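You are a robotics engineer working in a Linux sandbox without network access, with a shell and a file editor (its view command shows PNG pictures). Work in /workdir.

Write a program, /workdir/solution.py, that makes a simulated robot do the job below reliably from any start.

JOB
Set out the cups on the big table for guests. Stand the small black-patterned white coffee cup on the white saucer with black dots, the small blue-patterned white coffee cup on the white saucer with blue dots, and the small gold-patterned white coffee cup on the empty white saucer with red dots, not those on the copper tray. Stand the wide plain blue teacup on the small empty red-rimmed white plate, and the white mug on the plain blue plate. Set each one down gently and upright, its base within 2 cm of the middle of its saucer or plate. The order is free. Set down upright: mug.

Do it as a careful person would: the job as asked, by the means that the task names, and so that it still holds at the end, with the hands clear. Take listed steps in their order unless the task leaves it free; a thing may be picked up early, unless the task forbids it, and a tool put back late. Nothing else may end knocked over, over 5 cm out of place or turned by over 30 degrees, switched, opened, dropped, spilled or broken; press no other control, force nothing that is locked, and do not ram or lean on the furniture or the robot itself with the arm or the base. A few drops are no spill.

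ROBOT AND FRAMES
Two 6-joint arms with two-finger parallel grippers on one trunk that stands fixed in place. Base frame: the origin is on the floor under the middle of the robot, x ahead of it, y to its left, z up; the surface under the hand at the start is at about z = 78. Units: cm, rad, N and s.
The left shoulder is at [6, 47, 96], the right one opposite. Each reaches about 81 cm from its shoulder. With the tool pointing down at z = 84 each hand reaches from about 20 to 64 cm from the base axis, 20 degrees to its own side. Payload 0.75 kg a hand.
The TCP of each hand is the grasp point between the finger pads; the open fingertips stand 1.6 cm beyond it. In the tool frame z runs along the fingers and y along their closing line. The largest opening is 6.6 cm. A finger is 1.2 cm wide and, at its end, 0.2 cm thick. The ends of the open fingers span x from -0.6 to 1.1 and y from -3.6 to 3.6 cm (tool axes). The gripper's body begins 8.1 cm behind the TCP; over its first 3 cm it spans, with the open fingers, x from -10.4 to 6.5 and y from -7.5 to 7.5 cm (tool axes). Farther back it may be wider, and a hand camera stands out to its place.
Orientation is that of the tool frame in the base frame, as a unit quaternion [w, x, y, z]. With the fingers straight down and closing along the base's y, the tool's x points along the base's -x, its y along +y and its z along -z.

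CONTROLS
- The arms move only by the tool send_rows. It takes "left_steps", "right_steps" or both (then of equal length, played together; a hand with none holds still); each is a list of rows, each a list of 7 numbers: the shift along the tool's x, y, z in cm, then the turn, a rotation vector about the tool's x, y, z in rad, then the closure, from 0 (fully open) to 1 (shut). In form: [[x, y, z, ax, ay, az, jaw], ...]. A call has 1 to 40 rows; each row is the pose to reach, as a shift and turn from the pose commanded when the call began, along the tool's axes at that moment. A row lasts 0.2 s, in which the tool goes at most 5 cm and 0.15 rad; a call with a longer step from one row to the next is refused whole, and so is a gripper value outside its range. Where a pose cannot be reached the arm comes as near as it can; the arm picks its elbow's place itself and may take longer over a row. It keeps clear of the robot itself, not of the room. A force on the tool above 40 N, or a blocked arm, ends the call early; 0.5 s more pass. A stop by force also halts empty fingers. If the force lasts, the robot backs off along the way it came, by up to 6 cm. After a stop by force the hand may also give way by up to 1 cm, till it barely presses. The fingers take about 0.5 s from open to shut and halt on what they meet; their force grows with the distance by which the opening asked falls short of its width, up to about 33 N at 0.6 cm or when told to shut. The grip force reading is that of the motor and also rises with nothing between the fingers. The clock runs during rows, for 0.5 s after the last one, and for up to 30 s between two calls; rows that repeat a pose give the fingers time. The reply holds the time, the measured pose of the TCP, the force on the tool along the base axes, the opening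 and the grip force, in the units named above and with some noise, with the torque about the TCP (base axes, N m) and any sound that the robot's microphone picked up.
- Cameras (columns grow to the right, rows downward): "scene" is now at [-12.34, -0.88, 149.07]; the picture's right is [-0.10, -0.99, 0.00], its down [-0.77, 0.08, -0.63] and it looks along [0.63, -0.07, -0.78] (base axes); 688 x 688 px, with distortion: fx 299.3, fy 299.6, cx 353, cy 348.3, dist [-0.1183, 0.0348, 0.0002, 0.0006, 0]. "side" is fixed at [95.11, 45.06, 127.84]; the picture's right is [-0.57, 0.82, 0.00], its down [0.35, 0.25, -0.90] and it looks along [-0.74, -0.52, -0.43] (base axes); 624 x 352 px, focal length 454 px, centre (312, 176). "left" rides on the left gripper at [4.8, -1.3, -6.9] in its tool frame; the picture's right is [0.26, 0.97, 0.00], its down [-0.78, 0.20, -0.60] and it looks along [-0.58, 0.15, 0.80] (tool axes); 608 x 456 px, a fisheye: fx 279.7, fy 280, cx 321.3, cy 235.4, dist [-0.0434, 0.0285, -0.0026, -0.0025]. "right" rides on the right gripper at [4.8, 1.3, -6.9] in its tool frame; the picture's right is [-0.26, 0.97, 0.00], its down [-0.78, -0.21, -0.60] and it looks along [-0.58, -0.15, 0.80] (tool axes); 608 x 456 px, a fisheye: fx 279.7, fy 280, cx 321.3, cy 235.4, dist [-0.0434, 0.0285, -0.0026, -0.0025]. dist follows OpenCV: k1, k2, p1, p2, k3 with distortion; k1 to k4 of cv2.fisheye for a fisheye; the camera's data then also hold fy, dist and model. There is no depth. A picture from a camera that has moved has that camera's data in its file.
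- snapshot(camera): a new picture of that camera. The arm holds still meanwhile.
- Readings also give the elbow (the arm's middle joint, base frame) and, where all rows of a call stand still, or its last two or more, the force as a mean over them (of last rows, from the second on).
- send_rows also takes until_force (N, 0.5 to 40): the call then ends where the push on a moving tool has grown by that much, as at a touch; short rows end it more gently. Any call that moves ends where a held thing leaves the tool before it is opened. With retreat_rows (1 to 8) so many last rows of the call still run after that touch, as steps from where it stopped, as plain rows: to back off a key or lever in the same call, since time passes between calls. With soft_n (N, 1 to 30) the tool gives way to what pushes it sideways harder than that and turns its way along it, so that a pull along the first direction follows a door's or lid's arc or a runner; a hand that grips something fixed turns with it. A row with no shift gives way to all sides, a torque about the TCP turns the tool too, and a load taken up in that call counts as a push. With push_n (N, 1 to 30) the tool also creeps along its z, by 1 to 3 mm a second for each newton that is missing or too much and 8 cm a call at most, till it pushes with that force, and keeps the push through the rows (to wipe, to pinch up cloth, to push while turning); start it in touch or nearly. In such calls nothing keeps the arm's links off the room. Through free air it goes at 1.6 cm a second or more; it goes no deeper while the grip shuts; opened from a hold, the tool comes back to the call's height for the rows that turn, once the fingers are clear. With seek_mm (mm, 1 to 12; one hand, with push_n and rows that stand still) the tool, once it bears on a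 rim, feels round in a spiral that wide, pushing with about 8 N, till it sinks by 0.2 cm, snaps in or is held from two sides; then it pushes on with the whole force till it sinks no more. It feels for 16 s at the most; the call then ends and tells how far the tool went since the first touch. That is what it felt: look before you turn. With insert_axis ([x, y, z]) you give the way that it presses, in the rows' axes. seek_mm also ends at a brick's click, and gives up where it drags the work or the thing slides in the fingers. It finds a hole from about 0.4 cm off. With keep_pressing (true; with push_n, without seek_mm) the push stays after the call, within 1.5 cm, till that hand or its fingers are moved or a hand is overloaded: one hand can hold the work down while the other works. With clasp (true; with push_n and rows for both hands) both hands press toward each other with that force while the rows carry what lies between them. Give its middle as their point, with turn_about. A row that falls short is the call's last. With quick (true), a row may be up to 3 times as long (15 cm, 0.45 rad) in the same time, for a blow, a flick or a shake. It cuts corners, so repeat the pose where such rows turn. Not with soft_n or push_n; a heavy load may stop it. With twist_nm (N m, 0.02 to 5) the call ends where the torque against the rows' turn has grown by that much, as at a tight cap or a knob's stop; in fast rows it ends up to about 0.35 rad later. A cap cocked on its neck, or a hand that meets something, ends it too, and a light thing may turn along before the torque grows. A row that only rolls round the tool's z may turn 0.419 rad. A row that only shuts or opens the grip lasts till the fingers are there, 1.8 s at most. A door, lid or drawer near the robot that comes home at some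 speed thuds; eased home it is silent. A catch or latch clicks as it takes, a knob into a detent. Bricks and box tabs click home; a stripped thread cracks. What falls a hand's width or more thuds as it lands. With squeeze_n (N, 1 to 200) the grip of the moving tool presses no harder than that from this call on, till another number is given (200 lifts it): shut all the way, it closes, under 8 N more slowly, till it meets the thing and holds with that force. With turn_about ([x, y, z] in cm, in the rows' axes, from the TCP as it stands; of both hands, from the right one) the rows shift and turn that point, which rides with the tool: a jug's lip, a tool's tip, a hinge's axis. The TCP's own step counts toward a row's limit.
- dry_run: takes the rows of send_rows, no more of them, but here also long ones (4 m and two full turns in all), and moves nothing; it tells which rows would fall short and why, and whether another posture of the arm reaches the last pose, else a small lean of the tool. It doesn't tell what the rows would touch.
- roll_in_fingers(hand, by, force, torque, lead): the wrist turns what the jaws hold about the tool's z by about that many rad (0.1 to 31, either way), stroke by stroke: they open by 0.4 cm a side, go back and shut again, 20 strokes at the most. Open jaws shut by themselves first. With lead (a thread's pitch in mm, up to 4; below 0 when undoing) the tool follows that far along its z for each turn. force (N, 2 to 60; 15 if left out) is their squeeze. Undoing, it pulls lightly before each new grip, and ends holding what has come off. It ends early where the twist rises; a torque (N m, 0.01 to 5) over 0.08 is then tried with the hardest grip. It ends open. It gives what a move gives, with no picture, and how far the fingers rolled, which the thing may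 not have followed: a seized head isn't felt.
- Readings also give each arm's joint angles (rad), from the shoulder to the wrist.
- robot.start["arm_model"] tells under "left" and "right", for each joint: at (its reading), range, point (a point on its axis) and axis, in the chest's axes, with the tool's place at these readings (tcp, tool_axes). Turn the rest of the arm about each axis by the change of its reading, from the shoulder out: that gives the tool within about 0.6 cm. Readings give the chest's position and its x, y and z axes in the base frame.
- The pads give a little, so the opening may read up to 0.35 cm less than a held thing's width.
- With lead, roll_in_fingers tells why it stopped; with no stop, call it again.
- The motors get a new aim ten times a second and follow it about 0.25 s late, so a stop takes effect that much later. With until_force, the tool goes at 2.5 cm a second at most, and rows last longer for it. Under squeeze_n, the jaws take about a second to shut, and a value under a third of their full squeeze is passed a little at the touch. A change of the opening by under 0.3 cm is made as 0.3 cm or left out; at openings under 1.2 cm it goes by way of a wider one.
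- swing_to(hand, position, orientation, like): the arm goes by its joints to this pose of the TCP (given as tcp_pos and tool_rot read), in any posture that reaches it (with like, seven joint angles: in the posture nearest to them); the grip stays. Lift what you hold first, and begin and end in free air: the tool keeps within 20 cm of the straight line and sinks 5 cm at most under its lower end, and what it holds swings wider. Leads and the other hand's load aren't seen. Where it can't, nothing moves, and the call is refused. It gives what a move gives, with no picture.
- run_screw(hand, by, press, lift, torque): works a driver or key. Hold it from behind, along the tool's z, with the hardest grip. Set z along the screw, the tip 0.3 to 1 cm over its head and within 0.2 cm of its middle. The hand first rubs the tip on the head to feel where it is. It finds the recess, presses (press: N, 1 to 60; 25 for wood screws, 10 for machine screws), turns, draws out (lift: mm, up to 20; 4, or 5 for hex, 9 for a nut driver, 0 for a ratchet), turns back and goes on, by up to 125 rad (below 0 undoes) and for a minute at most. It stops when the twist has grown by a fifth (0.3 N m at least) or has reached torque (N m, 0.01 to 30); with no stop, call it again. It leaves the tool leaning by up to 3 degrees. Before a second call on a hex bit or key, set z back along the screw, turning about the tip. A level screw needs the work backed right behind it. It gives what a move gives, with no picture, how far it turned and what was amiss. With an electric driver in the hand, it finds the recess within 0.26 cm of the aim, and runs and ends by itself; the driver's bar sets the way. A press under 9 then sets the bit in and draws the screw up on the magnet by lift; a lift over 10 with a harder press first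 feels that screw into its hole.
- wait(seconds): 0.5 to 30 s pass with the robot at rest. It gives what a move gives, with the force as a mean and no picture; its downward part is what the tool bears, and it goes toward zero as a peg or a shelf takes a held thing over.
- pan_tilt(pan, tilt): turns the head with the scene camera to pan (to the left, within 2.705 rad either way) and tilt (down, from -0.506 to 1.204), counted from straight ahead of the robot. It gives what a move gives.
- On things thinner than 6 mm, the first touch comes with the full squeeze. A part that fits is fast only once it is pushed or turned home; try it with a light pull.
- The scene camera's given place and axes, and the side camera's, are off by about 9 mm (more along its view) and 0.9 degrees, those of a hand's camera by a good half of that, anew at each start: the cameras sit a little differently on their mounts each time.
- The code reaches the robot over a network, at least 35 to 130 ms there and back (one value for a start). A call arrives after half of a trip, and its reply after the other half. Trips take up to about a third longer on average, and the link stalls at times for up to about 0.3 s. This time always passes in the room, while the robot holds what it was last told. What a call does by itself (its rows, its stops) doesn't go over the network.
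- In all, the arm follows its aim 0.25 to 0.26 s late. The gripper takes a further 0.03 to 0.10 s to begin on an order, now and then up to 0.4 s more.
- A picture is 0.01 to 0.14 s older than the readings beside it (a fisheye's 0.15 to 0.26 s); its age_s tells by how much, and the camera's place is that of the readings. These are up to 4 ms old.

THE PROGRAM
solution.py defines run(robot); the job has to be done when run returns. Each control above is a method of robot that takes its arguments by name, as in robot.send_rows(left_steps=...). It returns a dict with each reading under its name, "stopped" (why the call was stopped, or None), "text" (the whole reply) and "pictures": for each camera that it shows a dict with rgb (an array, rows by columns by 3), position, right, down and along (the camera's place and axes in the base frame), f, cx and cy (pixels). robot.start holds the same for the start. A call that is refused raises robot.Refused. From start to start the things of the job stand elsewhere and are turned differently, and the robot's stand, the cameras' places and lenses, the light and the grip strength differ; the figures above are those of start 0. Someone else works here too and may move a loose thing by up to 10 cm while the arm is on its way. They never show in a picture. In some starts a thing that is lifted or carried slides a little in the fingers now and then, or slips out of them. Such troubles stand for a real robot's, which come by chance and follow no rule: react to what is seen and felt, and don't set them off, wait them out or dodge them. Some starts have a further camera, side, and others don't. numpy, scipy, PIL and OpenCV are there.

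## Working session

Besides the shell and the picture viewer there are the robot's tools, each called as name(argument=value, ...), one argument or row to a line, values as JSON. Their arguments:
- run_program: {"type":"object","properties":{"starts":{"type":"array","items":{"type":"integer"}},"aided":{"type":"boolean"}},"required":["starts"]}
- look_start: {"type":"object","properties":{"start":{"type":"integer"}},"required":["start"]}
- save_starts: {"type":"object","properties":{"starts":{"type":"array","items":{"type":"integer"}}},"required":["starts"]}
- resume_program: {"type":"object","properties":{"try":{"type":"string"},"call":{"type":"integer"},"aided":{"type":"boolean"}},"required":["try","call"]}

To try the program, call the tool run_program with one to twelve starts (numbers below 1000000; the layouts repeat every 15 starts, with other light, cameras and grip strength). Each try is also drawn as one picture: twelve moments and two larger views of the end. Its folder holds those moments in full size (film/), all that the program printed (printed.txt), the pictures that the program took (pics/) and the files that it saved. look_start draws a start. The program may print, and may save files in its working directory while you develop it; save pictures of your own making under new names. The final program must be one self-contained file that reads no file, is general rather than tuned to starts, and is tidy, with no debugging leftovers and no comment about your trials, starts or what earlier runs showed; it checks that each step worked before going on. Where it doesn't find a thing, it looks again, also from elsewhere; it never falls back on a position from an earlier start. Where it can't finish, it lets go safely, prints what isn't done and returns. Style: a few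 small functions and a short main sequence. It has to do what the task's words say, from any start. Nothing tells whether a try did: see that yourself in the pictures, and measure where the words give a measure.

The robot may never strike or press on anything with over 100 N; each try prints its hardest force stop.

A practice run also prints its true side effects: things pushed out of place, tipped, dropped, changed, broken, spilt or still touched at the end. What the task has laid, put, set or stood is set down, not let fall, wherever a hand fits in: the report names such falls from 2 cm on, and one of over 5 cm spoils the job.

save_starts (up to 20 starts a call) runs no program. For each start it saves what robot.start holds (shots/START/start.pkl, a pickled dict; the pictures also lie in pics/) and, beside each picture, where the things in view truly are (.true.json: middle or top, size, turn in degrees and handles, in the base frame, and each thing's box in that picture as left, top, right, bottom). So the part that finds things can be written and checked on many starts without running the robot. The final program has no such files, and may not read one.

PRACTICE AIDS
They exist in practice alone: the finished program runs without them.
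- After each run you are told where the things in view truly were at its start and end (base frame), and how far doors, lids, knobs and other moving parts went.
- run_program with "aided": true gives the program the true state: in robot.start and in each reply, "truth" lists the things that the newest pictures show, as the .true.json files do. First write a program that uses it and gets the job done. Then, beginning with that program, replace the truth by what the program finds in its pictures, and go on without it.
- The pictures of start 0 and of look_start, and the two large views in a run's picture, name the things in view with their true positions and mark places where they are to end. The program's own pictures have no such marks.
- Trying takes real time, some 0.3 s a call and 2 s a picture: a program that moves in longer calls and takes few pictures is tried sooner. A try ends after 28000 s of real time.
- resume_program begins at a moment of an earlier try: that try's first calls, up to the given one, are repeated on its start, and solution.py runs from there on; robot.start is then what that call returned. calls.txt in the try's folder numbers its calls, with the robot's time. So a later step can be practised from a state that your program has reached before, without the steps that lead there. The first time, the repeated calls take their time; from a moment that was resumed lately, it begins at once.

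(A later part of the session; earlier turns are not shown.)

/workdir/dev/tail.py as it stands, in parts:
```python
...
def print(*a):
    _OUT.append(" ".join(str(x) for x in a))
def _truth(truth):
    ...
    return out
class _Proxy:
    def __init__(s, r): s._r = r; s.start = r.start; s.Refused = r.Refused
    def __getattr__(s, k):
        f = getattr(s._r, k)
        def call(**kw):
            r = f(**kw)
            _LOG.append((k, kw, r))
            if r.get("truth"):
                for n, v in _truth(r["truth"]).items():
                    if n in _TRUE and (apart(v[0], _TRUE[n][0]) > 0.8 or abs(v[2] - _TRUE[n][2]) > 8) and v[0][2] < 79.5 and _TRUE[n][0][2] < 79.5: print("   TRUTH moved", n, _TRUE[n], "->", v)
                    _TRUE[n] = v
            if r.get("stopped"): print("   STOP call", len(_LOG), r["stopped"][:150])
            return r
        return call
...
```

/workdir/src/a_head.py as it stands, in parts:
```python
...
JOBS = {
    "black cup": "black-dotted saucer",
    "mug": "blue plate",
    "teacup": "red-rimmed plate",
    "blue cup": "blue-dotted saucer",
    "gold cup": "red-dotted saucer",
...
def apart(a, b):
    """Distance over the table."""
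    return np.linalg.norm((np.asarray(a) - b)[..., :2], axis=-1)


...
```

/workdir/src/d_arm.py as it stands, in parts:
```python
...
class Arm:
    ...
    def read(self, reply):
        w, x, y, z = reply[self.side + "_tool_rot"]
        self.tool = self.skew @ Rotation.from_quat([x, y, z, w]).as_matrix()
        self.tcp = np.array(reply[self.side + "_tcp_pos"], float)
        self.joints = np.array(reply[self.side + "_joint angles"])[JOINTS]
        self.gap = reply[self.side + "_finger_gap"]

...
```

run_program(
  starts=[0],
  aided=true,
)

```text
start 0: the program ran to its end; ended at 272 s after 154 calls; force stops 0; side effects: none; picture: runs/008_start0/film.png
truly, at the start (base frame, cm): black patterned coffee cup middle [30.2, -1.2, 80.6], turned 18.0 degrees; black patterned coffee saucer middle [43.0, -0.3, 78.8], turned -90.0 degrees; blue patterned coffee cup middle [30.4, 10.2, 80.6], turned -127.0 degrees; blue patterned coffee saucer middle [43.0, -12.3, 78.8], turned -90.0 degrees; gold patterned coffee cup middle [28.7, -12.7, 80.6], turned -41.0 degrees; tea saucer middle [43.0, 11.7, 78.8], turned -90.0 degrees; teacup middle [25.3, -26.7, 81.1], turned -90.0 degrees; meze plate middle [41.0, -26.0, 79.0], turned -90.0 degrees; mug middle [27.6, 23.4, 82.3], turned -90.0 degrees; blue dessert plate middle [43.0, 27.0, 79.0], turned -90.0 degrees; sugar cube middle [55.0, -19.1, 79.1], turned -91.0 degrees; sugar cube middle [55.0, -21.0, 79.1], turned -92.0 degrees; sugar cube middle [55.0, -22.9, 79.1], turned -90.0 degrees; sugar bowl middle [56.0, -21.2, 79.8], turned -90.0 degrees; sugar cube middle [57.0, -19.1, 79.1], turned -93.0 degrees; sugar cube middle [57.0, -21.0, 79.1], turned -93.0 degrees
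truly, at the end (base frame, cm): black patterned coffee cup middle [44.2, 0.0, 81.1], turned 4.0 degrees; black patterned coffee saucer middle [43.0, -0.3, 78.8], turned -90.0 degrees; blue patterned coffee cup middle [41.7, -12.5, 81.1], turned -119.0 degrees; blue patterned coffee saucer middle [43.0, -12.3, 78.8], turned -90.0 degrees; gold patterned coffee cup middle [43.8, 12.6, 81.1], turned 34.0 degrees; tea saucer middle [43.0, 11.7, 78.8], turned -90.0 degrees; teacup middle [41.7, -26.6, 81.8], turned -76.0 degrees; meze plate middle [41.0, -26.0, 79.0], turned -90.0 degrees; mug middle [43.8, 25.6, 83.0], turned -66.0 degrees; blue dessert plate middle [43.0, 27.0, 79.0], turned -90.0 degrees; cherry stoner plunger middle [56.5, 29.0, 96.2], slid to -0.0 (shut 0.0, open 4.6); walnut middle [53.2, -47.8, 79.9], turned -97.0 degrees; brass mortar middle [56.0, 54.0, 82.3], turned -90.0 degrees; walnut middle [57.0, -45.9, 79.8], turned -179.0 degrees; wooden walnut bowl middle [57.0, -48.7, 80.1], turned -90.0 degrees; walnut middle [57.6, -51.5, 79.9], turned 1.0 degrees
truly, parts that move: cherry stoner plunger slides from 0 (shut) to 46 (open) mm: -0 at the start, -0 to -0 on the way, -0 at the end
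All five cups stand on their saucers and plates.
```

```bash
cd /workdir && cat runs/008_start0/out.txt
```

```text
survey #4 missing - | scores [0.58 0.66 0.62 0.57 0.64 0.81 0.69 0.69 0.71 0.69] | set {}
   map err [1.21 1.02 0.75 1.23 0.85 1.3  0.91 0.91 0.88 0.95]
mount left [-0.16 -0.32  0.75] 0.67
skew left [0.56 2.86 1.4 ] [1.16 0.5  0.18] 0.49
mount right [-0.4  -0.02  0.31] 0.66
skew right [ 0.98 -2.11 -0.3 ] [0.65 0.48 0.09] 0.52
survey #12 missing - | scores [0.58 0.67 0.61 0.57 0.64 0.81 0.69 0.69 0.71 0.7 ] | set {}
   map err [0.67 0.74 0.64 0.49 0.42 1.07 0.62 0.47 0.4  0.54]
   pinch cost 2.7 left yaw -60 lean 20
PLAN black cup [29.21 -2.07 78.  ] left yaw -60 lean 20 -> dish [42.97 -0.77 78.  ]
   track #14 black cup 0.57 shift [-0.47 -0.28  0.19] err [-0.65 -0.89  0.19] tilt 0/0
   pinch cost 2.7 left yaw -60 lean 20
   load #22 0.54 gap 0.48 slide [ 0.09 -0.18  0.02] turn 2 [28.43 -2.61 82.12] tilt 3 err [-0.75 -0.85  0.12] tilt 3/2
   way [26.38 -3.82 86.53] [33.5  -2.71 86.53] [40.61 -1.59 86.54] yaw -76 lean 18
   load #25 0.50 gap 0.42 slide [0.13 0.02 0.04] turn 3 [42.9  -0.95 82.05] tilt 3 err [-0.5  -0.56  0.15] tilt 3/2
   track #25 black-dotted saucer 0.74 shift [-0.24  0.25  0.04] err [-0.27 -0.22  0.04] tilt 0/0
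   set #29 [-0.04  0.12  0.12]
survey #34 missing - | scores [0.59 0.67 0.44 0.56 0.64 0.81 0.69 0.58 0.71 0.69] | set {'black cup': 0.4}
   map err [0.65 0.74 0.68 0.52 0.39 1.07 0.63 0.45 0.43 0.54]
   pinch cost 0.3 left yaw -120 lean 1
PLAN mug [27.88 24.42 78.  ] left yaw -120 lean 1 -> dish [43.26 25.97 78.  ]
   track #36 mug 0.50 shift [-0.36 -0.09 -0.27] err [-0.08 -0.67 -0.32] tilt 0/0
   pinch cost 0.3 left yaw -120 lean 1
   load #44 0.54 gap 0.34 slide [-0.19 -0.36 -0.19] turn 2 [27.37 24.07 82.51] tilt 2 err [-0.09 -0.51 -0.14] tilt 2/1
   way [24.88 25.55 88.84] [32.73 25.74 88.73] [40.57 25.94 88.62] yaw -90 lean 1
   load #47 0.57 gap 0.34 slide [-0.04 -0.04 -0.1 ] turn 1 [43.28 25.91 82.25] tilt 1 err [-0.   -0.37  0.  ] tilt 1/1
   track #47 blue plate 0.83 shift [-0.2   0.72 -0.26] err [ 0.06 -0.31 -0.21] tilt 0/0
   set #51 [-0.11  0.68 -0.04]
survey #56 missing - | scores [0.52 0.67 0.45 0.56 0.64 0.7  0.69 0.57 0.71 0.68] | set {'black cup': 0.4, 'mug': 0.6}
   map err [0.76 0.74 0.68 0.52 0.39 1.09 0.63 0.45 0.43 0.57]
   pinch cost 0.0 right yaw 75 lean 7
PLAN teacup [ 25.38 -26.14  78.  ] right yaw 75 lean 7 -> dish [ 41.   -26.63  78.  ]
   track #58 teacup 0.61 shift [0.07 0.03 0.33] err [ 0.15 -0.71  0.33] tilt 0/0
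   pinch cost 0.0 right yaw 75 lean 7
   load #65 0.56 gap 0.34 slide [-0.1   0.09  0.33] turn 1 [ 25.3  -25.71  81.78] tilt 1 err [ 0.18 -0.81  0.08] tilt 1/2
   way [ 21.54 -24.6   87.03] [ 29.35 -25.05  87.21] [ 37.17 -25.5   87.4 ] yaw 76 lean 7
   load #68 0.56 gap 0.34 slide [ 0.03 -0.05 -0.03] turn 1 [ 40.87 -26.53  82.19] tilt 1 err [ 0.11 -0.58  0.09] tilt 1/2
   track #68 red-rimmed plate 0.70 shift [ 0.5   0.42 -1.5 ] err [ 0.49 -0.21 -1.45] tilt 0/0
   set #72 [ 0.88  0.72 -0.24]
survey #77 missing - | scores [0.51 0.62 0.43 0.56 0.64 0.7  0.52 0.57 0.71 0.68] | set {'black cup': 0.5, 'mug': 0.6, 'teacup': 1.0}
   map err [0.76 0.92 0.68 0.5  0.39 1.07 0.55 0.45 0.43 0.57]
   pinch cost 9.8 right yaw 61 lean 30
   pinch cost 0.0 left yaw -30 lean 1
   pinch cost 3.0 right yaw 60 lean 10
PLAN blue cup [31.24 10.5  78.  ] left yaw -30 lean 1 -> relay [27.99  0.   78.  ]
   track #79 blue cup 0.58 shift [-0.25  0.13  0.02] err [ 0.08 -0.26  0.02] tilt 0/0
   pinch cost 0.0 left yaw -30 lean 1
   load #88 0.57 gap 0.17 slide [-0.2   0.31  0.09] turn 3 [31.37 10.84 82.09] tilt 2 err [-0.01 -0.28 -0.01] tilt 2/2
   way [32.45 12.73 86.37] [30.54  7.49 86.38] [28.63  2.26 86.39] yaw -15 lean 4
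   load #91 0.56 gap 0.21 slide [ 0.08 -0.24  0.81] turn 11 [28.16  0.8  81.52] tilt 12 err [-0.12 -0.01 -0.13] tilt 12/1
   load #93 0.55 gap 0.17 slide [ 0.01  0.23 -0.05] turn 11 [27.76 -0.58 81.59] tilt 10 err [-0.02 -0.15 -0.36] tilt 10/11
   load #95 0.57 gap 0.17 slide [-0.    0.02  0.03] turn 0 [28.15 -0.13 82.91] tilt 1 err [-0.07 -0.32 -0.09] tilt 1/1
   set #99 [ 0.03 -0.29 -0.08]
survey #104 missing - | scores [0.52 0.61 0.43 0.63 0.63 0.7  0.51 0.58 0.71 0.68] | set {'black cup': 0.5, 'mug': 0.6, 'teacup': 1.0}
   map err [0.76 0.91 0.69 0.39 0.39 1.07 0.55 0.45 0.43 0.57]
   pinch cost 2.4 right yaw 15 lean 20
PLAN blue cup [28.31 -0.22 78.  ] right yaw 15 lean 20 -> dish [ 42.96 -12.73  78.  ]
   track #106 blue cup 0.58 shift [ 0.4  -0.31 -0.  ] err [ 0.7  -0.56 -0.  ] tilt 0/0
   pinch cost 2.4 right yaw 15 lean 20
   load #115 0.46 gap 0.63 slide [0.06 0.26 0.43] turn 5 [29.16 -0.5  81.69] tilt 5 err [ 0.74 -0.58 -0.52] tilt 5/0
   way [28.08  1.97 86.42] [35.52 -4.15 86.74] [ 42.97 -10.27  87.06] yaw -0 lean 15
   load #118 0.37 gap 0.63 slide [0.08 0.07 0.01] turn 2 [ 42.82 -12.6   82.34] tilt 1 err [ 0.49 -0.52 -0.56] tilt 1/5
   track #118 blue-dotted saucer 0.75 shift [ 0.22  0.2  -0.12] err [ 0.18 -0.23 -0.12] tilt 0/0
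   set #124 [ 0.18  0.19 -0.37]
survey #129 missing - | scores [0.52 0.61 0.43 0.49 0.64 0.7  0.51 0.58 0.58 0.68] | set {'black cup': 0.5, 'mug': 0.6, 'teacup': 1.0, 'blue cup': 0.7}
   map err [0.76 0.9  0.68 0.59 0.39 1.06 0.54 0.46 0.45 0.58]
   pinch cost 4.8 left yaw -91 lean 30
PLAN gold cup [ 28.   -12.52  78.  ] left yaw -91 lean 30 -> dish [43.03 11.12 78.  ]
   track #131 gold cup 0.54 shift [-0.49 -0.25  0.3 ] err [-0.55 -0.63  0.3 ] tilt 0/0
   pinch cost 4.9 left yaw -91 lean 30
   load #140 0.60 gap 0.44 slide [ 0.32 -0.42 -0.02] turn 3 [ 27.22 -12.74  82.06] tilt 3 err [-0.64 -0.41 -0.04] tilt 3/2
   way [ 24.76 -12.9   86.68] [27.76 -8.04 86.79] [42.75  8.81 86.89] yaw -15 lean 28
   load #143 0.42 gap 0.44 slide [-0.07  0.03  0.  ] turn 1 [43.03 10.88 82.31] tilt 2 err [-0.6  -0.98  0.31] tilt 2/1
   track #143 red-dotted saucer 0.71 shift [-0.67  0.02  0.3 ] err [-0.64 -0.56  0.3 ] tilt 0/0
   set #149 [-0.6  -0.06  0.26]
survey #154 missing - | scores [0.51 0.61 0.45 0.49 0.44 0.7  0.51 0.57 0.58 0.53] | set {'black cup': 0.5, 'mug': 0.5, 'teacup': 1.0, 'blue cup': 0.7, 'gold cup': 0.4}
   map err [0.75 0.94 0.69 0.58 0.76 1.07 0.56 0.45 0.44 0.58]
All five cups stand on their saucers and plates.
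```

View /workdir/runs/008_start0/film.png

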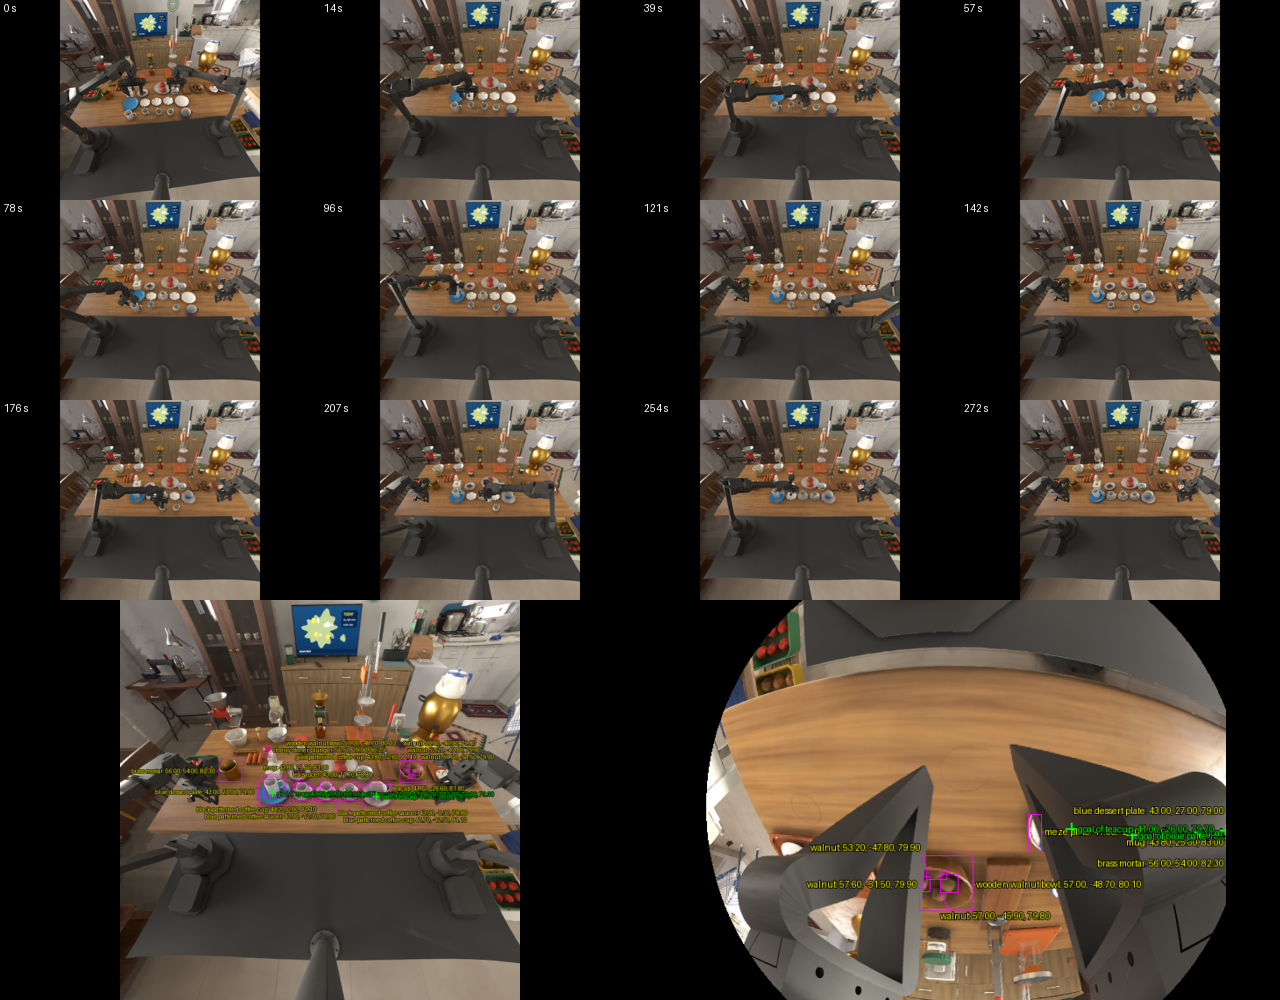

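run_program(
  starts=[1,2,3,4,5,6,7,8],
  aided=true,
)

```text
start 1: the program ran to its end; ended at 416 s after 215 calls; force stops 0; side effects: own mug tipped; picture: runs/009_start1/film.png
truly, at the start (base frame, cm): black patterned coffee cup middle [28.2, -4.1, 80.6], turned -160.0 degrees; black patterned coffee saucer middle [42.5, -5.3, 78.8], turned 87.0 degrees; blue patterned coffee cup middle [32.8, 5.6, 80.6], turned -106.0 degrees; blue patterned coffee saucer middle [48.0, -17.3, 78.8], turned -90.0 degrees; gold patterned coffee cup middle [30.0, -22.3, 80.6], turned 106.0 degrees; tea saucer middle [48.0, 6.7, 78.8], turned -90.0 degrees; teacup middle [30.8, -38.6, 81.1], turned -90.0 degrees; meze plate middle [46.0, -31.0, 79.0], turned -90.0 degrees; mug middle [32.5, 19.7, 82.3], turned -90.0 degrees; blue dessert plate middle [48.0, 22.0, 79.0], turned -90.0 degrees; cherry stoner plunger middle [61.5, 24.0, 96.2], slid to -0.0 (shut 0.0, open 4.6); sugar cube middle [60.0, -24.1, 79.1], turned -91.0 degrees; sugar cube middle [60.0, -26.0, 79.1], turned -92.0 degrees; sugar cube middle [60.0, -27.9, 79.1], turned -90.0 degrees; sugar bowl middle [61.0, -26.2, 79.8], turned -90.0 degrees; cherry middle [59.8, 10.1, 79.7], turned -36.0 degrees
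truly, at the end (base frame, cm): black patterned coffee cup middle [40.6, -4.5, 81.4], turned 92.0 degrees; black patterned coffee saucer middle [42.5, -5.2, 78.8], turned 87.0 degrees; blue patterned coffee cup middle [46.7, -17.1, 81.1], turned -151.0 degrees; blue patterned coffee saucer middle [48.0, -17.3, 78.8], turned -90.0 degrees; gold patterned coffee cup middle [49.1, 7.3, 81.1], turned 31.0 degrees; tea saucer middle [48.0, 6.7, 78.8], turned -90.0 degrees; teacup middle [46.5, -32.2, 81.8], turned -93.0 degrees; meze plate middle [46.0, -31.0, 79.0], turned -90.0 degrees; mug middle [40.8, 19.6, 81.4], turned -85.0 degrees; blue dessert plate middle [50.4, 22.2, 79.0], turned -91.0 degrees; walnut middle [58.2, -52.8, 79.9], turned -97.0 degrees; brass mortar middle [61.0, 49.0, 82.3], turned -90.0 degrees; cherry stoner plunger middle [61.5, 24.0, 96.2], slid to -0.0 (shut 0.0, open 4.6)
truly, parts that move: cherry stoner plunger slides from 0 (shut) to 46 (open) mm: -0 at the start, -0 to -0 on the way, -0 at the end
mug: stopped in row 5 (left hand): the held thing left the tool; the commanded pose is now the measured one
mug: the cup or its dish can't be seen
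mug: the cup or its dish can't be seen
mug: the cup or its dish can't be seen
mug: the cup or its dish can't be seen
mug: the cup or its dish can't be seen
gold cup: the fingers missed it
Not done: the mug does not stand on the blue plate.

start 2: the program ran to its end; ended at 230 s after 131 calls; force stops 0; side effects: none; picture: runs/009_start2/film.png
truly, at the start (base frame, cm): black patterned coffee cup middle [29.0, -1.1, 80.6], turned -90.0 degrees; black patterned coffee saucer middle [41.3, -0.5, 78.8], turned -176.0 degrees; blue patterned coffee cup middle [23.7, 8.5, 80.6], turned -118.0 degrees; blue patterned coffee saucer middle [43.0, -12.3, 78.8], turned -90.0 degrees; gold patterned coffee cup middle [24.9, -11.0, 80.6], turned -96.0 degrees; tea saucer middle [43.0, 11.7, 78.8], turned -90.0 degrees; teacup middle [25.9, -32.2, 81.1], turned -90.0 degrees; meze plate middle [40.3, -30.1, 79.0], turned 91.0 degrees; mug middle [29.2, 22.5, 82.3], turned -90.0 degrees; blue dessert plate middle [43.0, 27.0, 79.0], turned -90.0 degrees; cherry stoner plunger middle [56.5, 29.0, 96.2], slid to -0.0 (shut 0.0, open 4.6); sugar cube middle [55.0, -19.1, 79.1], turned -91.0 degrees; sugar cube middle [55.0, -21.0, 79.1], turned -92.0 degrees; sugar cube middle [55.0, -22.9, 79.1], turned -90.0 degrees; sugar bowl middle [56.0, -21.2, 79.8], turned -90.0 degrees; sugar cube middle [57.0, -19.1, 79.1], turned -93.0 degrees
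truly, at the end (base frame, cm): black patterned coffee cup middle [40.4, -1.7, 81.1], turned -73.0 degrees; black patterned coffee saucer middle [41.3, -0.5, 78.8], turned -176.0 degrees; blue patterned coffee cup middle [40.6, -11.7, 81.1], turned -174.0 degrees; blue patterned coffee saucer middle [43.0, -12.3, 78.8], turned -90.0 degrees; gold patterned coffee cup middle [43.4, 10.9, 81.1], turned -39.0 degrees; tea saucer middle [43.0, 11.7, 78.8], turned -90.0 degrees; teacup middle [41.2, -31.0, 81.8], turned -90.0 degrees; meze plate middle [40.3, -30.1, 79.0], turned 91.0 degrees; mug middle [43.7, 25.9, 83.0], turned -66.0 degrees; blue dessert plate middle [43.0, 27.0, 79.0], turned -90.0 degrees; cherry stoner plunger middle [56.5, 29.0, 96.2], slid to -0.0 (shut 0.0, open 4.6); walnut middle [53.2, -47.8, 79.9], turned -97.0 degrees; brass mortar middle [56.0, 54.0, 82.3], turned -90.0 degrees; walnut middle [57.0, -45.9, 79.8], turned -179.0 degrees; wooden walnut bowl middle [57.0, -48.7, 80.1], turned -90.0 degrees; walnut middle [57.6, -51.5, 79.9], turned 1.0 degrees
truly, parts that move: cherry stoner plunger slides from 0 (shut) to 46 (open) mm: -0 at the start, -0 to -0 on the way, -0 at the end
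All five cups stand on their saucers and plates.

start 3: the program ran to its end; ended at 224 s after 122 calls; force stops 0; side effects: none; picture: runs/009_start3/film.png
truly, at the start (base frame, cm): black patterned coffee cup middle [29.0, -3.2, 80.6], turned 1.0 degrees; black patterned coffee saucer middle [43.0, -0.3, 78.8], turned -90.0 degrees; blue patterned coffee cup middle [26.6, 9.2, 80.6], turned -79.0 degrees; blue patterned coffee saucer middle [43.0, -12.3, 78.8], turned -90.0 degrees; gold patterned coffee cup middle [24.4, -12.1, 80.6], turned -41.0 degrees; tea saucer middle [43.0, 11.7, 78.8], turned -90.0 degrees; teacup middle [27.0, -38.1, 81.1], turned -90.0 degrees; meze plate middle [41.5, -31.0, 79.0], turned 2.0 degrees; mug middle [28.7, 34.6, 82.3], turned -90.0 degrees; blue dessert plate middle [43.0, 27.0, 79.0], turned -90.0 degrees; sugar cube middle [55.0, -19.1, 79.1], turned -91.0 degrees; sugar cube middle [55.0, -21.0, 79.1], turned -92.0 degrees; sugar cube middle [55.0, -22.9, 79.1], turned -90.0 degrees; sugar bowl middle [56.0, -21.2, 79.8], turned -90.0 degrees; sugar cube middle [57.0, -19.1, 79.1], turned -93.0 degrees; cherry stoner plunger middle [56.5, 29.0, 96.2], slid to -0.0 (shut 0.0, open 4.6)
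truly, at the end (base frame, cm): black patterned coffee cup middle [43.7, 0.8, 81.1], turned 60.0 degrees; black patterned coffee saucer middle [43.0, -0.3, 78.8], turned -90.0 degrees; blue patterned coffee cup middle [43.1, -13.2, 81.1], turned -83.0 degrees; blue patterned coffee saucer middle [43.0, -12.3, 78.8], turned -90.0 degrees; gold patterned coffee cup middle [44.0, 12.6, 81.1], turned 36.0 degrees; tea saucer middle [43.0, 11.7, 78.8], turned -90.0 degrees; teacup middle [42.1, -32.2, 81.8], turned -94.0 degrees; meze plate middle [41.5, -31.0, 79.0], turned 2.0 degrees; mug middle [43.2, 25.8, 83.0], turned -89.0 degrees; blue dessert plate middle [43.0, 27.0, 79.0], turned -90.0 degrees; cherry stoner plunger middle [56.5, 29.0, 96.2], slid to -0.0 (shut 0.0, open 4.6); walnut middle [53.2, -47.8, 79.9], turned -97.0 degrees; brass mortar middle [56.0, 54.0, 82.3], turned -90.0 degrees; walnut middle [57.0, -45.9, 79.8], turned -179.0 degrees; wooden walnut bowl middle [57.0, -48.7, 80.1], turned -90.0 degrees; walnut middle [57.6, -51.5, 79.9], turned 1.0 degrees
truly, parts that move: cherry stoner plunger slides from 0 (shut) to 46 (open) mm: -0 at the start, -0 to -0 on the way, -0 at the end
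All five cups stand on their saucers and plates.

start 4: the program ran to its end; ended at 381 s after 220 calls; force stops 0; side effects: none; picture: runs/009_start4/film.png
truly, at the start (base frame, cm): black patterned coffee cup middle [24.9, 5.9, 80.6], turned 172.0 degrees; black patterned coffee saucer middle [38.7, 4.6, 78.8], turned 179.0 degrees; blue patterned coffee cup middle [24.2, 18.5, 80.6], turned -165.0 degrees; blue patterned coffee saucer middle [43.0, -7.3, 78.8], turned -90.0 degrees; gold patterned coffee cup middle [24.2, -7.9, 80.6], turned -95.0 degrees; tea saucer middle [43.0, 16.7, 78.8], turned -90.0 degrees; teacup middle [24.9, -20.1, 81.1], turned -90.0 degrees; meze plate middle [41.0, -21.0, 79.0], turned -90.0 degrees; mug middle [29.7, 32.3, 82.3], turned -90.0 degrees; blue dessert plate middle [43.0, 32.0, 79.0], turned -90.0 degrees; sugar cube middle [55.0, -14.1, 79.1], turned -91.0 degrees; pomegranate half middle [58.9, -3.0, 81.1], turned -90.0 degrees; sugar cube middle [55.0, -16.0, 79.1], turned -92.0 degrees; sugar bowl middle [56.0, -16.2, 79.8], turned -90.0 degrees; sugar cube middle [55.0, -17.9, 79.1], turned -90.0 degrees; sugar cube middle [57.0, -14.1, 79.1], turned -93.0 degrees
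truly, at the end (base frame, cm): black patterned coffee cup middle [37.3, 3.8, 81.2], turned -97.0 degrees; black patterned coffee saucer middle [38.8, 4.6, 78.8], turned 179.0 degrees; blue patterned coffee cup middle [42.4, -7.6, 81.1], turned -143.0 degrees; blue patterned coffee saucer middle [43.0, -7.3, 78.8], turned -90.0 degrees; gold patterned coffee cup middle [43.8, 16.1, 81.1], turned -55.0 degrees; tea saucer middle [43.0, 16.7, 78.8], turned -90.0 degrees; teacup middle [41.7, -22.0, 81.8], turned -81.0 degrees; meze plate middle [41.0, -21.0, 79.0], turned -90.0 degrees; mug middle [44.1, 33.6, 83.0], turned 59.0 degrees; blue dessert plate middle [43.0, 32.0, 79.0], turned -90.0 degrees; cherry stoner plunger middle [56.5, 34.0, 96.2], slid to -0.0 (shut 0.0, open 4.6); walnut middle [53.2, -42.8, 79.9], turned -97.0 degrees; walnut middle [57.0, -40.9, 79.8], turned -179.0 degrees; wooden walnut bowl middle [57.0, -43.7, 80.1], turned -90.0 degrees; walnut middle [57.6, -46.5, 79.9], turned 1.0 degrees; cherry stoner middle [58.0, 34.0, 84.5], turned -90.0 degrees
truly, parts that move: cherry stoner plunger slides from 0 (shut) to 46 (open) mm: -0 at the start, -0 to -0 on the way, -0 at the end
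mug: it found nothing to stand on; putting it aside
teacup: the fingers missed it
All five cups stand on their saucers and plates.

start 5: the program ran to its end; ended at 248 s after 140 calls; force stops 0; side effects: none; picture: runs/009_start5/film.png
truly, at the start (base frame, cm): black patterned coffee cup middle [31.9, 2.5, 80.6], turned -112.0 degrees; black patterned coffee saucer middle [43.0, 4.7, 78.8], turned -90.0 degrees; blue patterned coffee cup middle [25.6, 13.2, 80.6], turned 75.0 degrees; blue patterned coffee saucer middle [43.0, -7.3, 78.8], turned -90.0 degrees; gold patterned coffee cup middle [26.2, -12.4, 80.6], turned 142.0 degrees; tea saucer middle [41.5, 16.8, 78.8], turned 176.0 degrees; teacup middle [24.6, -28.9, 81.1], turned -90.0 degrees; meze plate middle [41.0, -21.0, 79.0], turned -90.0 degrees; mug middle [25.0, 36.9, 82.3], turned -90.0 degrees; blue dessert plate middle [43.0, 32.0, 79.0], turned -90.0 degrees; sugar cube middle [55.0, -14.1, 79.1], turned -91.0 degrees; sugar cube middle [55.0, -16.0, 79.1], turned -92.0 degrees; cherry stoner plunger middle [56.5, 34.0, 96.2], slid to -0.0 (shut 0.0, open 4.6); sugar cube middle [55.0, -17.9, 79.1], turned -90.0 degrees; sugar bowl middle [56.0, -16.2, 79.8], turned -90.0 degrees; pomegranate half middle [58.9, -3.0, 81.1], turned -90.0 degrees
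truly, at the end (base frame, cm): black patterned coffee cup middle [43.0, 3.9, 81.1], turned -100.0 degrees; black patterned coffee saucer middle [43.0, 4.7, 78.8], turned -90.0 degrees; blue patterned coffee cup middle [43.7, -6.3, 81.1], turned 32.0 degrees; blue patterned coffee saucer middle [43.0, -7.3, 78.8], turned -90.0 degrees; gold patterned coffee cup middle [40.6, 16.2, 81.1], turned -147.0 degrees; tea saucer middle [41.5, 16.8, 78.8], turned 176.0 degrees; teacup middle [42.2, -21.8, 81.8], turned -69.0 degrees; meze plate middle [41.0, -21.0, 79.0], turned -90.0 degrees; mug middle [43.0, 30.5, 83.0], turned -97.0 degrees; blue dessert plate middle [43.0, 32.0, 79.0], turned -90.0 degrees; cherry stoner plunger middle [56.5, 34.0, 96.2], slid to -0.0 (shut 0.0, open 4.6); walnut middle [53.2, -42.8, 79.9], turned -97.0 degrees; walnut middle [57.0, -40.9, 79.8], turned -179.0 degrees; wooden walnut bowl middle [57.0, -43.7, 80.1], turned -90.0 degrees; walnut middle [57.6, -46.5, 79.9], turned 1.0 degrees; cherry stoner middle [58.0, 34.0, 84.5], turned -90.0 degrees
truly, parts that move: cherry stoner plunger slides from 0 (shut) to 46 (open) mm: -0 at the start, -0 to -0 on the way, -0 at the end
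mug: stopped in row 1 (left hand): the held thing left the tool; the commanded pose is now the measured one
All five cups stand on their saucers and plates.

start 6: the program ran to its end; ended at 296 s after 168 calls; force stops 0; side effects: none; picture: runs/009_start6/film.png
truly, at the start (base frame, cm): black patterned coffee cup middle [30.5, -2.6, 80.6], turned -100.0 degrees; black patterned coffee saucer middle [45.2, -0.8, 78.8], turned 87.0 degrees; blue patterned coffee cup middle [23.2, 17.6, 80.6], turned -70.0 degrees; blue patterned coffee saucer middle [43.0, -12.3, 78.8], turned -90.0 degrees; gold patterned coffee cup middle [28.3, -12.6, 80.6], turned -73.0 degrees; tea saucer middle [43.0, 11.7, 78.8], turned -90.0 degrees; teacup middle [26.6, -38.6, 81.1], turned -90.0 degrees; meze plate middle [40.5, -32.4, 79.0], turned 90.0 degrees; mug middle [27.2, 30.6, 82.3], turned -90.0 degrees; blue dessert plate middle [41.9, 33.5, 79.0], turned 94.0 degrees; cherry stoner plunger middle [56.5, 29.0, 96.2], slid to -0.0 (shut 0.0, open 4.6); cherry middle [54.8, 15.1, 79.7], turned -36.0 degrees; cherry middle [57.1, 12.9, 79.7], turned 27.0 degrees; cherry middle [56.9, 17.1, 79.7], turned 52.0 degrees; cherry dish middle [57.0, 15.0, 79.0], turned -90.0 degrees; cherry middle [58.7, 15.0, 79.7], turned -13.0 degrees
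truly, at the end (base frame, cm): black patterned coffee cup middle [45.7, -2.1, 81.1], turned -25.0 degrees; black patterned coffee saucer middle [45.2, -0.8, 78.8], turned 87.0 degrees; blue patterned coffee cup middle [43.3, -13.4, 81.1], turned -54.0 degrees; blue patterned coffee saucer middle [43.0, -12.3, 78.8], turned -90.0 degrees; gold patterned coffee cup middle [43.4, 11.8, 81.1], turned -20.0 degrees; tea saucer middle [43.0, 11.7, 78.8], turned -90.0 degrees; teacup middle [41.0, -33.2, 81.8], turned -90.0 degrees; meze plate middle [40.5, -32.4, 79.0], turned 90.0 degrees; mug middle [42.3, 32.3, 83.0], turned -70.0 degrees; blue dessert plate middle [41.9, 33.5, 79.0], turned 94.0 degrees; cherry stoner plunger middle [56.5, 29.0, 96.2], slid to -0.0 (shut 0.0, open 4.6); walnut middle [53.2, -47.8, 79.9], turned -97.0 degrees; walnut middle [57.0, -45.9, 79.8], turned -179.0 degrees; brass mortar middle [56.0, 54.0, 82.3], turned -90.0 degrees; wooden walnut bowl middle [57.0, -48.7, 80.1], turned -90.0 degrees; walnut middle [57.6, -51.5, 79.9], turned 1.0 degrees
truly, parts that move: cherry stoner plunger slides from 0 (shut) to 46 (open) mm: -0 at the start, -0 to -0 on the way, -0 at the end
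black cup: its place can't be reached with this grip; putting it aside
blue cup: the fingers missed it
All five cups stand on their saucers and plates.

start 7: the program ran to its end; ended at 230 s after 128 calls; force stops 0; side effects: none; picture: runs/009_start7/film.png
truly, at the start (base frame, cm): black patterned coffee cup middle [32.5, 5.5, 80.6], turned -7.0 degrees; black patterned coffee saucer middle [48.0, 4.7, 78.8], turned -90.0 degrees; blue patterned coffee cup middle [31.6, 14.7, 80.6], turned 31.0 degrees; blue patterned coffee saucer middle [48.0, -7.3, 78.8], turned -90.0 degrees; gold patterned coffee cup middle [30.1, -6.8, 80.6], turned -111.0 degrees; tea saucer middle [48.0, 16.7, 78.8], turned -90.0 degrees; teacup middle [29.7, -32.7, 81.1], turned -90.0 degrees; meze plate middle [46.0, -21.0, 79.0], turned -90.0 degrees; mug middle [31.5, 32.8, 82.3], turned -90.0 degrees; blue dessert plate middle [45.5, 43.7, 79.0], turned -178.0 degrees; cherry stoner plunger middle [61.5, 34.0, 96.2], slid to -0.0 (shut 0.0, open 4.6); cherry middle [59.8, 20.1, 79.7], turned -36.0 degrees; cherry stoner middle [63.0, 34.0, 84.5], turned -90.0 degrees; cherry middle [61.9, 22.1, 79.7], turned 52.0 degrees; cherry middle [62.1, 17.9, 79.7], turned 27.0 degrees; cherry dish middle [62.0, 20.0, 79.0], turned -90.0 degrees
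truly, at the end (base frame, cm): black patterned coffee cup middle [48.8, 4.2, 81.1], turned -48.0 degrees; black patterned coffee saucer middle [48.0, 4.7, 78.8], turned -90.0 degrees; blue patterned coffee cup middle [48.3, -7.4, 81.1], turned -46.0 degrees; blue patterned coffee saucer middle [48.0, -7.3, 78.8], turned -90.0 degrees; gold patterned coffee cup middle [48.2, 15.6, 81.1], turned -92.0 degrees; tea saucer middle [48.0, 16.7, 78.8], turned -90.0 degrees; teacup middle [46.3, -21.5, 81.8], turned -86.0 degrees; meze plate middle [46.0, -21.0, 79.0], turned -90.0 degrees; mug middle [46.9, 42.2, 83.0], turned -53.0 degrees; blue dessert plate middle [45.5, 43.7, 79.0], turned -178.0 degrees; cherry stoner plunger middle [61.5, 34.0, 96.2], slid to -0.0 (shut 0.0, open 4.6); walnut middle [58.2, -42.8, 79.9], turned -97.0 degrees; walnut middle [62.0, -40.9, 79.8], turned -179.0 degrees; wooden walnut bowl middle [62.0, -43.7, 80.1], turned -90.0 degrees; walnut middle [62.6, -46.5, 79.9], turned 1.0 degrees
truly, parts that move: cherry stoner plunger slides from 0 (shut) to 46 (open) mm: -0 at the start, -0 to -0 on the way, -0 at the end
All five cups stand on their saucers and plates.

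start 8: the program ran to its end; ended at 267 s after 144 calls; force stops 0; side effects: none; picture: runs/009_start8/film.png
truly, at the start (base frame, cm): black patterned coffee cup middle [32.2, -7.3, 80.6], turned -92.0 degrees; black patterned coffee saucer middle [48.0, -5.3, 78.8], turned -90.0 degrees; blue patterned coffee cup middle [28.0, 4.2, 80.6], turned -117.0 degrees; blue patterned coffee saucer middle [45.6, -16.8, 78.8], turned 1.0 degrees; gold patterned coffee cup middle [30.6, -18.5, 80.6], turned -131.0 degrees; tea saucer middle [48.0, 6.7, 78.8], turned -90.0 degrees; teacup middle [28.0, -30.1, 81.1], turned -90.0 degrees; meze plate middle [45.5, -33.6, 79.0], turned 93.0 degrees; mug middle [28.4, 14.9, 82.3], turned -90.0 degrees; blue dessert plate middle [48.0, 22.0, 79.0], turned -90.0 degrees; sugar cube middle [60.0, -24.1, 79.1], turned -91.0 degrees; sugar cube middle [60.0, -26.0, 79.1], turned -92.0 degrees; sugar cube middle [60.0, -27.9, 79.1], turned -90.0 degrees; sugar bowl middle [61.0, -26.2, 79.8], turned -90.0 degrees; sugar cube middle [62.0, -24.1, 79.1], turned -93.0 degrees; sugar cube middle [62.0, -26.0, 79.1], turned -93.0 degrees
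truly, at the end (base frame, cm): black patterned coffee cup middle [48.7, -6.0, 81.1], turned -31.0 degrees; black patterned coffee saucer middle [48.0, -5.3, 78.8], turned -90.0 degrees; blue patterned coffee cup middle [44.3, -17.0, 81.1], turned -168.0 degrees; blue patterned coffee saucer middle [45.6, -16.8, 78.8], turned 1.0 degrees; gold patterned coffee cup middle [47.6, 5.8, 81.1], turned -110.0 degrees; tea saucer middle [48.0, 6.7, 78.8], turned -90.0 degrees; teacup middle [46.0, -34.8, 81.8], turned -93.0 degrees; meze plate middle [45.5, -33.6, 79.0], turned 93.0 degrees; mug middle [48.5, 20.1, 83.0], turned -68.0 degrees; blue dessert plate middle [48.0, 22.0, 79.0], turned -90.0 degrees; walnut middle [58.2, -52.8, 79.9], turned -97.0 degrees; brass mortar middle [61.0, 49.0, 82.3], turned -90.0 degrees; cherry stoner plunger middle [61.5, 24.0, 96.2], slid to -0.0 (shut 0.0, open 4.6)
truly, parts that move: cherry stoner plunger slides from 0 (shut) to 46 (open) mm: -0 at the start, -0 to -0 on the way, -0 at the end
All five cups stand on their saucers and plates.
```

```bash
cd /workdir && cat > dev/rep.py <<'E'
"""final true offsets per run"""
import sys,pickle,glob,re
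src=open('/workdir/dev/tail.py').read()
exec(open('/workdir/src/a_head.py').read()); exec(src[:src.index('class _Proxy')]); print=_print
for d in sorted(sum([glob.glob(f'/workdir/runs/{a}_*') for a in sys.argv[1:]],[]),key=lambda d:(d.split('/')[-1][:3],int(d.split('start')[-1]))):
    try: L=pickle.load(open(d+'/log.pkl','rb'))['log']
    except Exception as e: print(d,e); continue
    T={}
    for k,kw,r in L: T.update(_truth(r.get('truth')))
    if T: print(d.split('/')[-1],len(L),' '.join('%s %.1f/%d'%(n[:5],apart(T[n][0],T[JOBS[n]][0]),T[n][2]) for n in JOBS))
E
python3 dev/rep.py 008 009; grep -v "map err\|pinch cost" runs/009_start1/out.txt | cut -c1-190 | head -40; echo; grep -h "TRUTH\|STOP" runs/009_start[2-8]/out.txt | cut -c1-200
```

```text
008_start0 154 black 0.4/0 mug 0.2/0 teacu 0.8/0 blue  1.0/0 gold  0.4/0
009_start1 215 black 1.9/11 mug 9.9/67 teacu 0.6/0 blue  0.8/0 gold  0.4/0
009_start2 131 black 1.2/0 mug 0.4/0 teacu 1.0/0 blue  1.7/0 gold  0.4/0
009_start3 122 black 0.5/0 mug 0.4/0 teacu 0.7/0 blue  0.1/0 gold  0.5/0
009_start4 220 black 1.4/7 mug 0.4/0 teacu 0.6/0 blue  0.2/0 gold  0.3/0
009_start5 140 black 0.2/0 mug 0.2/0 teacu 0.8/0 blue  0.5/0 gold  0.2/0
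009_start6 168 black 1.0/0 mug 0.3/0 teacu 0.7/0 blue  0.5/0 gold  0.6/0
009_start7 128 black 0.3/0 mug 0.5/0 teacu 0.8/0 blue  0.6/0 gold  0.3/0
009_start8 144 black 0.3/0 mug 0.4/0 teacu 0.6/0 blue  0.5/0 gold  0.1/0
survey #4 missing - | scores [0.65 0.7  0.65 0.66 0.67 0.81 0.71 0.71 0.73 0.72] | set {}
mount left [-0.19 -0.66  0.57] 0.65
skew left [ 1.92 -3.14 -3.07] [-0.37 -0.48  0.15] 0.50
mount right [ 0.45  0.19 -0.38] 0.71
skew right [ 0.97 -0.65 -0.92] [-0.91  0.04  0.01] 0.50
survey #12 missing - | scores [0.66 0.71 0.64 0.66 0.66 0.82 0.71 0.71 0.73 0.72] | set {}
PLAN black cup [29.19 -3.68 78.  ] right yaw 90 lean 10 -> dish [42.38 -5.55 78.  ]
   track #14 black cup 0.61 shift [ 0.37 -0.05  0.18] err [0.56 0.09 0.18] tilt 0/0
   TRUTH moved black cup (array([29.  , -3.81, 78.  ]), -160.0, 0) -> (array([29.35, -3.03, 78.3 ]), -175.0, 7)
   load #22 0.53 gap 0.38 slide [-0.36 -0.58  0.16] turn 6 [29.41 -3.02 82.08] tilt 7 err [ 0.42 -0.05 -0.14] tilt 7/7
   way [32.04 -3.52 86.39] [37.66 -5.54 86.58] [43.27 -7.56 86.77] yaw 31 lean 8
   load #25 0.40 gap 0.38 slide [-0.43  0.28  0.37] turn 20 [44.32 -4.78 82.22] tilt 20 err [ 1.47  0.25 -0.23] tilt 20/0
   track #25 black-dotted saucer 0.73 shift [ 0.3  -0.25  0.13] err [ 0.17 -0.5   0.13] tilt 0/0
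   load #27 0.41 gap 0.38 slide [0.15 0.08 0.03] turn 5 [42.88 -5.33 82.2 ] tilt 5 err [ 1.37 -0.25 -0.71] tilt 5/19
   track #27 black-dotted saucer 0.71 shift [-0.22  0.13 -0.02] err [-0.04 -0.37  0.11] tilt 0/0
   set #32 [ 0.07 -0.07 -0.22]
   TRUTH moved black cup (array([41.14, -5.35, 79.  ]), 93.0, 22) -> (array([40.63, -5.35, 78.8 ]), 92.0, 11)
survey #37 missing - | scores [0.65 0.7  0.41 0.66 0.66 0.82 0.71 0.66 0.73 0.71] | set {'black cup': 0.8}
PLAN mug [32.74 21.54 78.  ] left yaw -105 lean 1 -> dish [48.2  22.01 78.  ]
   track #39 mug 0.48 shift [-0.28 -0.08 -0.04] err [-0.04  0.17 -0.09] tilt 0/0
   load #46 0.62 gap 0.33 slide [ 0.16 -0.29  3.67] turn 7 [31.45 22.5  78.44] tilt 7 err [-0.16  0.32  0.06] tilt 7/7
   way [29.43 22.02 88.57] [37.35 21.86 90.34] [45.28 21.69 92.11] yaw -90 lean 8
   TRUTH moved blue plate (array([48.  , 22.  , 77.95]), -90.0, 0) -> (array([49.  , 22.  , 77.95]), -91.0, 0)
   TRUTH moved blue plate (array([49.  , 22.  , 77.95]), -91.0, 0) -> (array([50.4 , 22.2 , 77.95]), -91.0, 0)
   STOP call 48 stopped in row 5 (left hand): the held thing left the tool; the commanded pose is now the measured one
mug: stopped in row 5 (left hand): the held thing left the tool; the commanded pose is now the measured one
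survey #56 missing {'mug'} | scores [0.7  0.43 0.67 0.67 0.66 0.71 0.65 0.73 0.71] | set {'black cup': 0.8}
mug: the cup or its dish can't be seen
survey #62 missing {'mug'} | scores [0.7  0.43 0.65 0.67 0.66 0.71 0.65 0.72 0.69] | set {'black cup': 0.8}
mug: the cup or its dish can't be seen
survey #68 missing {'mug'} | scores [0.71 0.42 0.65 0.67 0.66 0.71 0.66 0.72 0.71] | set {'black cup': 0.7}
mug: the cup or its dish can't be seen
survey #74 missing {'mug'} | scores [0.71 0.41 0.66 0.66 0.66 0.71 0.65 0.73 0.71] | set {'black cup': 0.8}
mug: the cup or its dish can't be seen
survey #80 missing {'mug'} | scores [0.69 0.42 0.67 0.67 0.67 0.71 0.66 0.73 0.71] | set {'black cup': 0.9}
mug: the cup or its dish can't be seen
survey #86 missing {'mug'} | scores [0.71 0.43 0.67 0.66 0.67 0.71 0.65 0.73 0.71] | set {'black cup': 0.7}
PLAN teacup [ 30.25 -37.14  78.7 ] right yaw 90 lean 7 -> dish [ 45.7  -31.04  78.  ]
   track #88 teacup 0.62 shift [ 0.63 -0.28 -0.33] err [ 0.08 -0.11  0.37] tilt 0/0
   load #95 0.68 gap 0.29 slide [0.25 0.1  0.16] turn 2 [ 30.91 -37.51  82.02] tilt 2 err [ 0.09 -0.17  0.22] tilt 2/0

   TRUTH moved blue cup (array([ 40.84, -11.98,  79.1 ]), -172.0, 17) -> (array([ 41.45, -11.61,  78.5 ]), -174.0, 0)
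   TRUTH moved teacup (array([ 24.9, -18.8,  78. ]), -90.0, 0) -> (array([ 26.97, -25.12,  78.  ]), -80.0, 0)
   TRUTH moved teacup (array([ 26.97, -25.12,  78.  ]), -80.0, 0) -> (array([ 28.1 , -28.12,  78.  ]), -81.0, 0)
   TRUTH moved black cup (array([39.71,  4.26, 78.5 ]), -147.0, 0) -> (array([40.53,  3.65, 78.5 ]), -92.0, 0)
   TRUTH moved black cup (array([38.11,  4.55, 78.9 ]), -91.0, 22) -> (array([37.52,  4.74, 78.7 ]), -98.0, 9)
   STOP call 45 stopped in row 1 (left hand): the held thing left the tool; the commanded pose is now the measured one
   TRUTH moved blue cup (array([22.91, 18.4 , 78.  ]), -70.0, 0) -> (array([24.2 , 11.49, 78.  ]), -69.0, 0)
```

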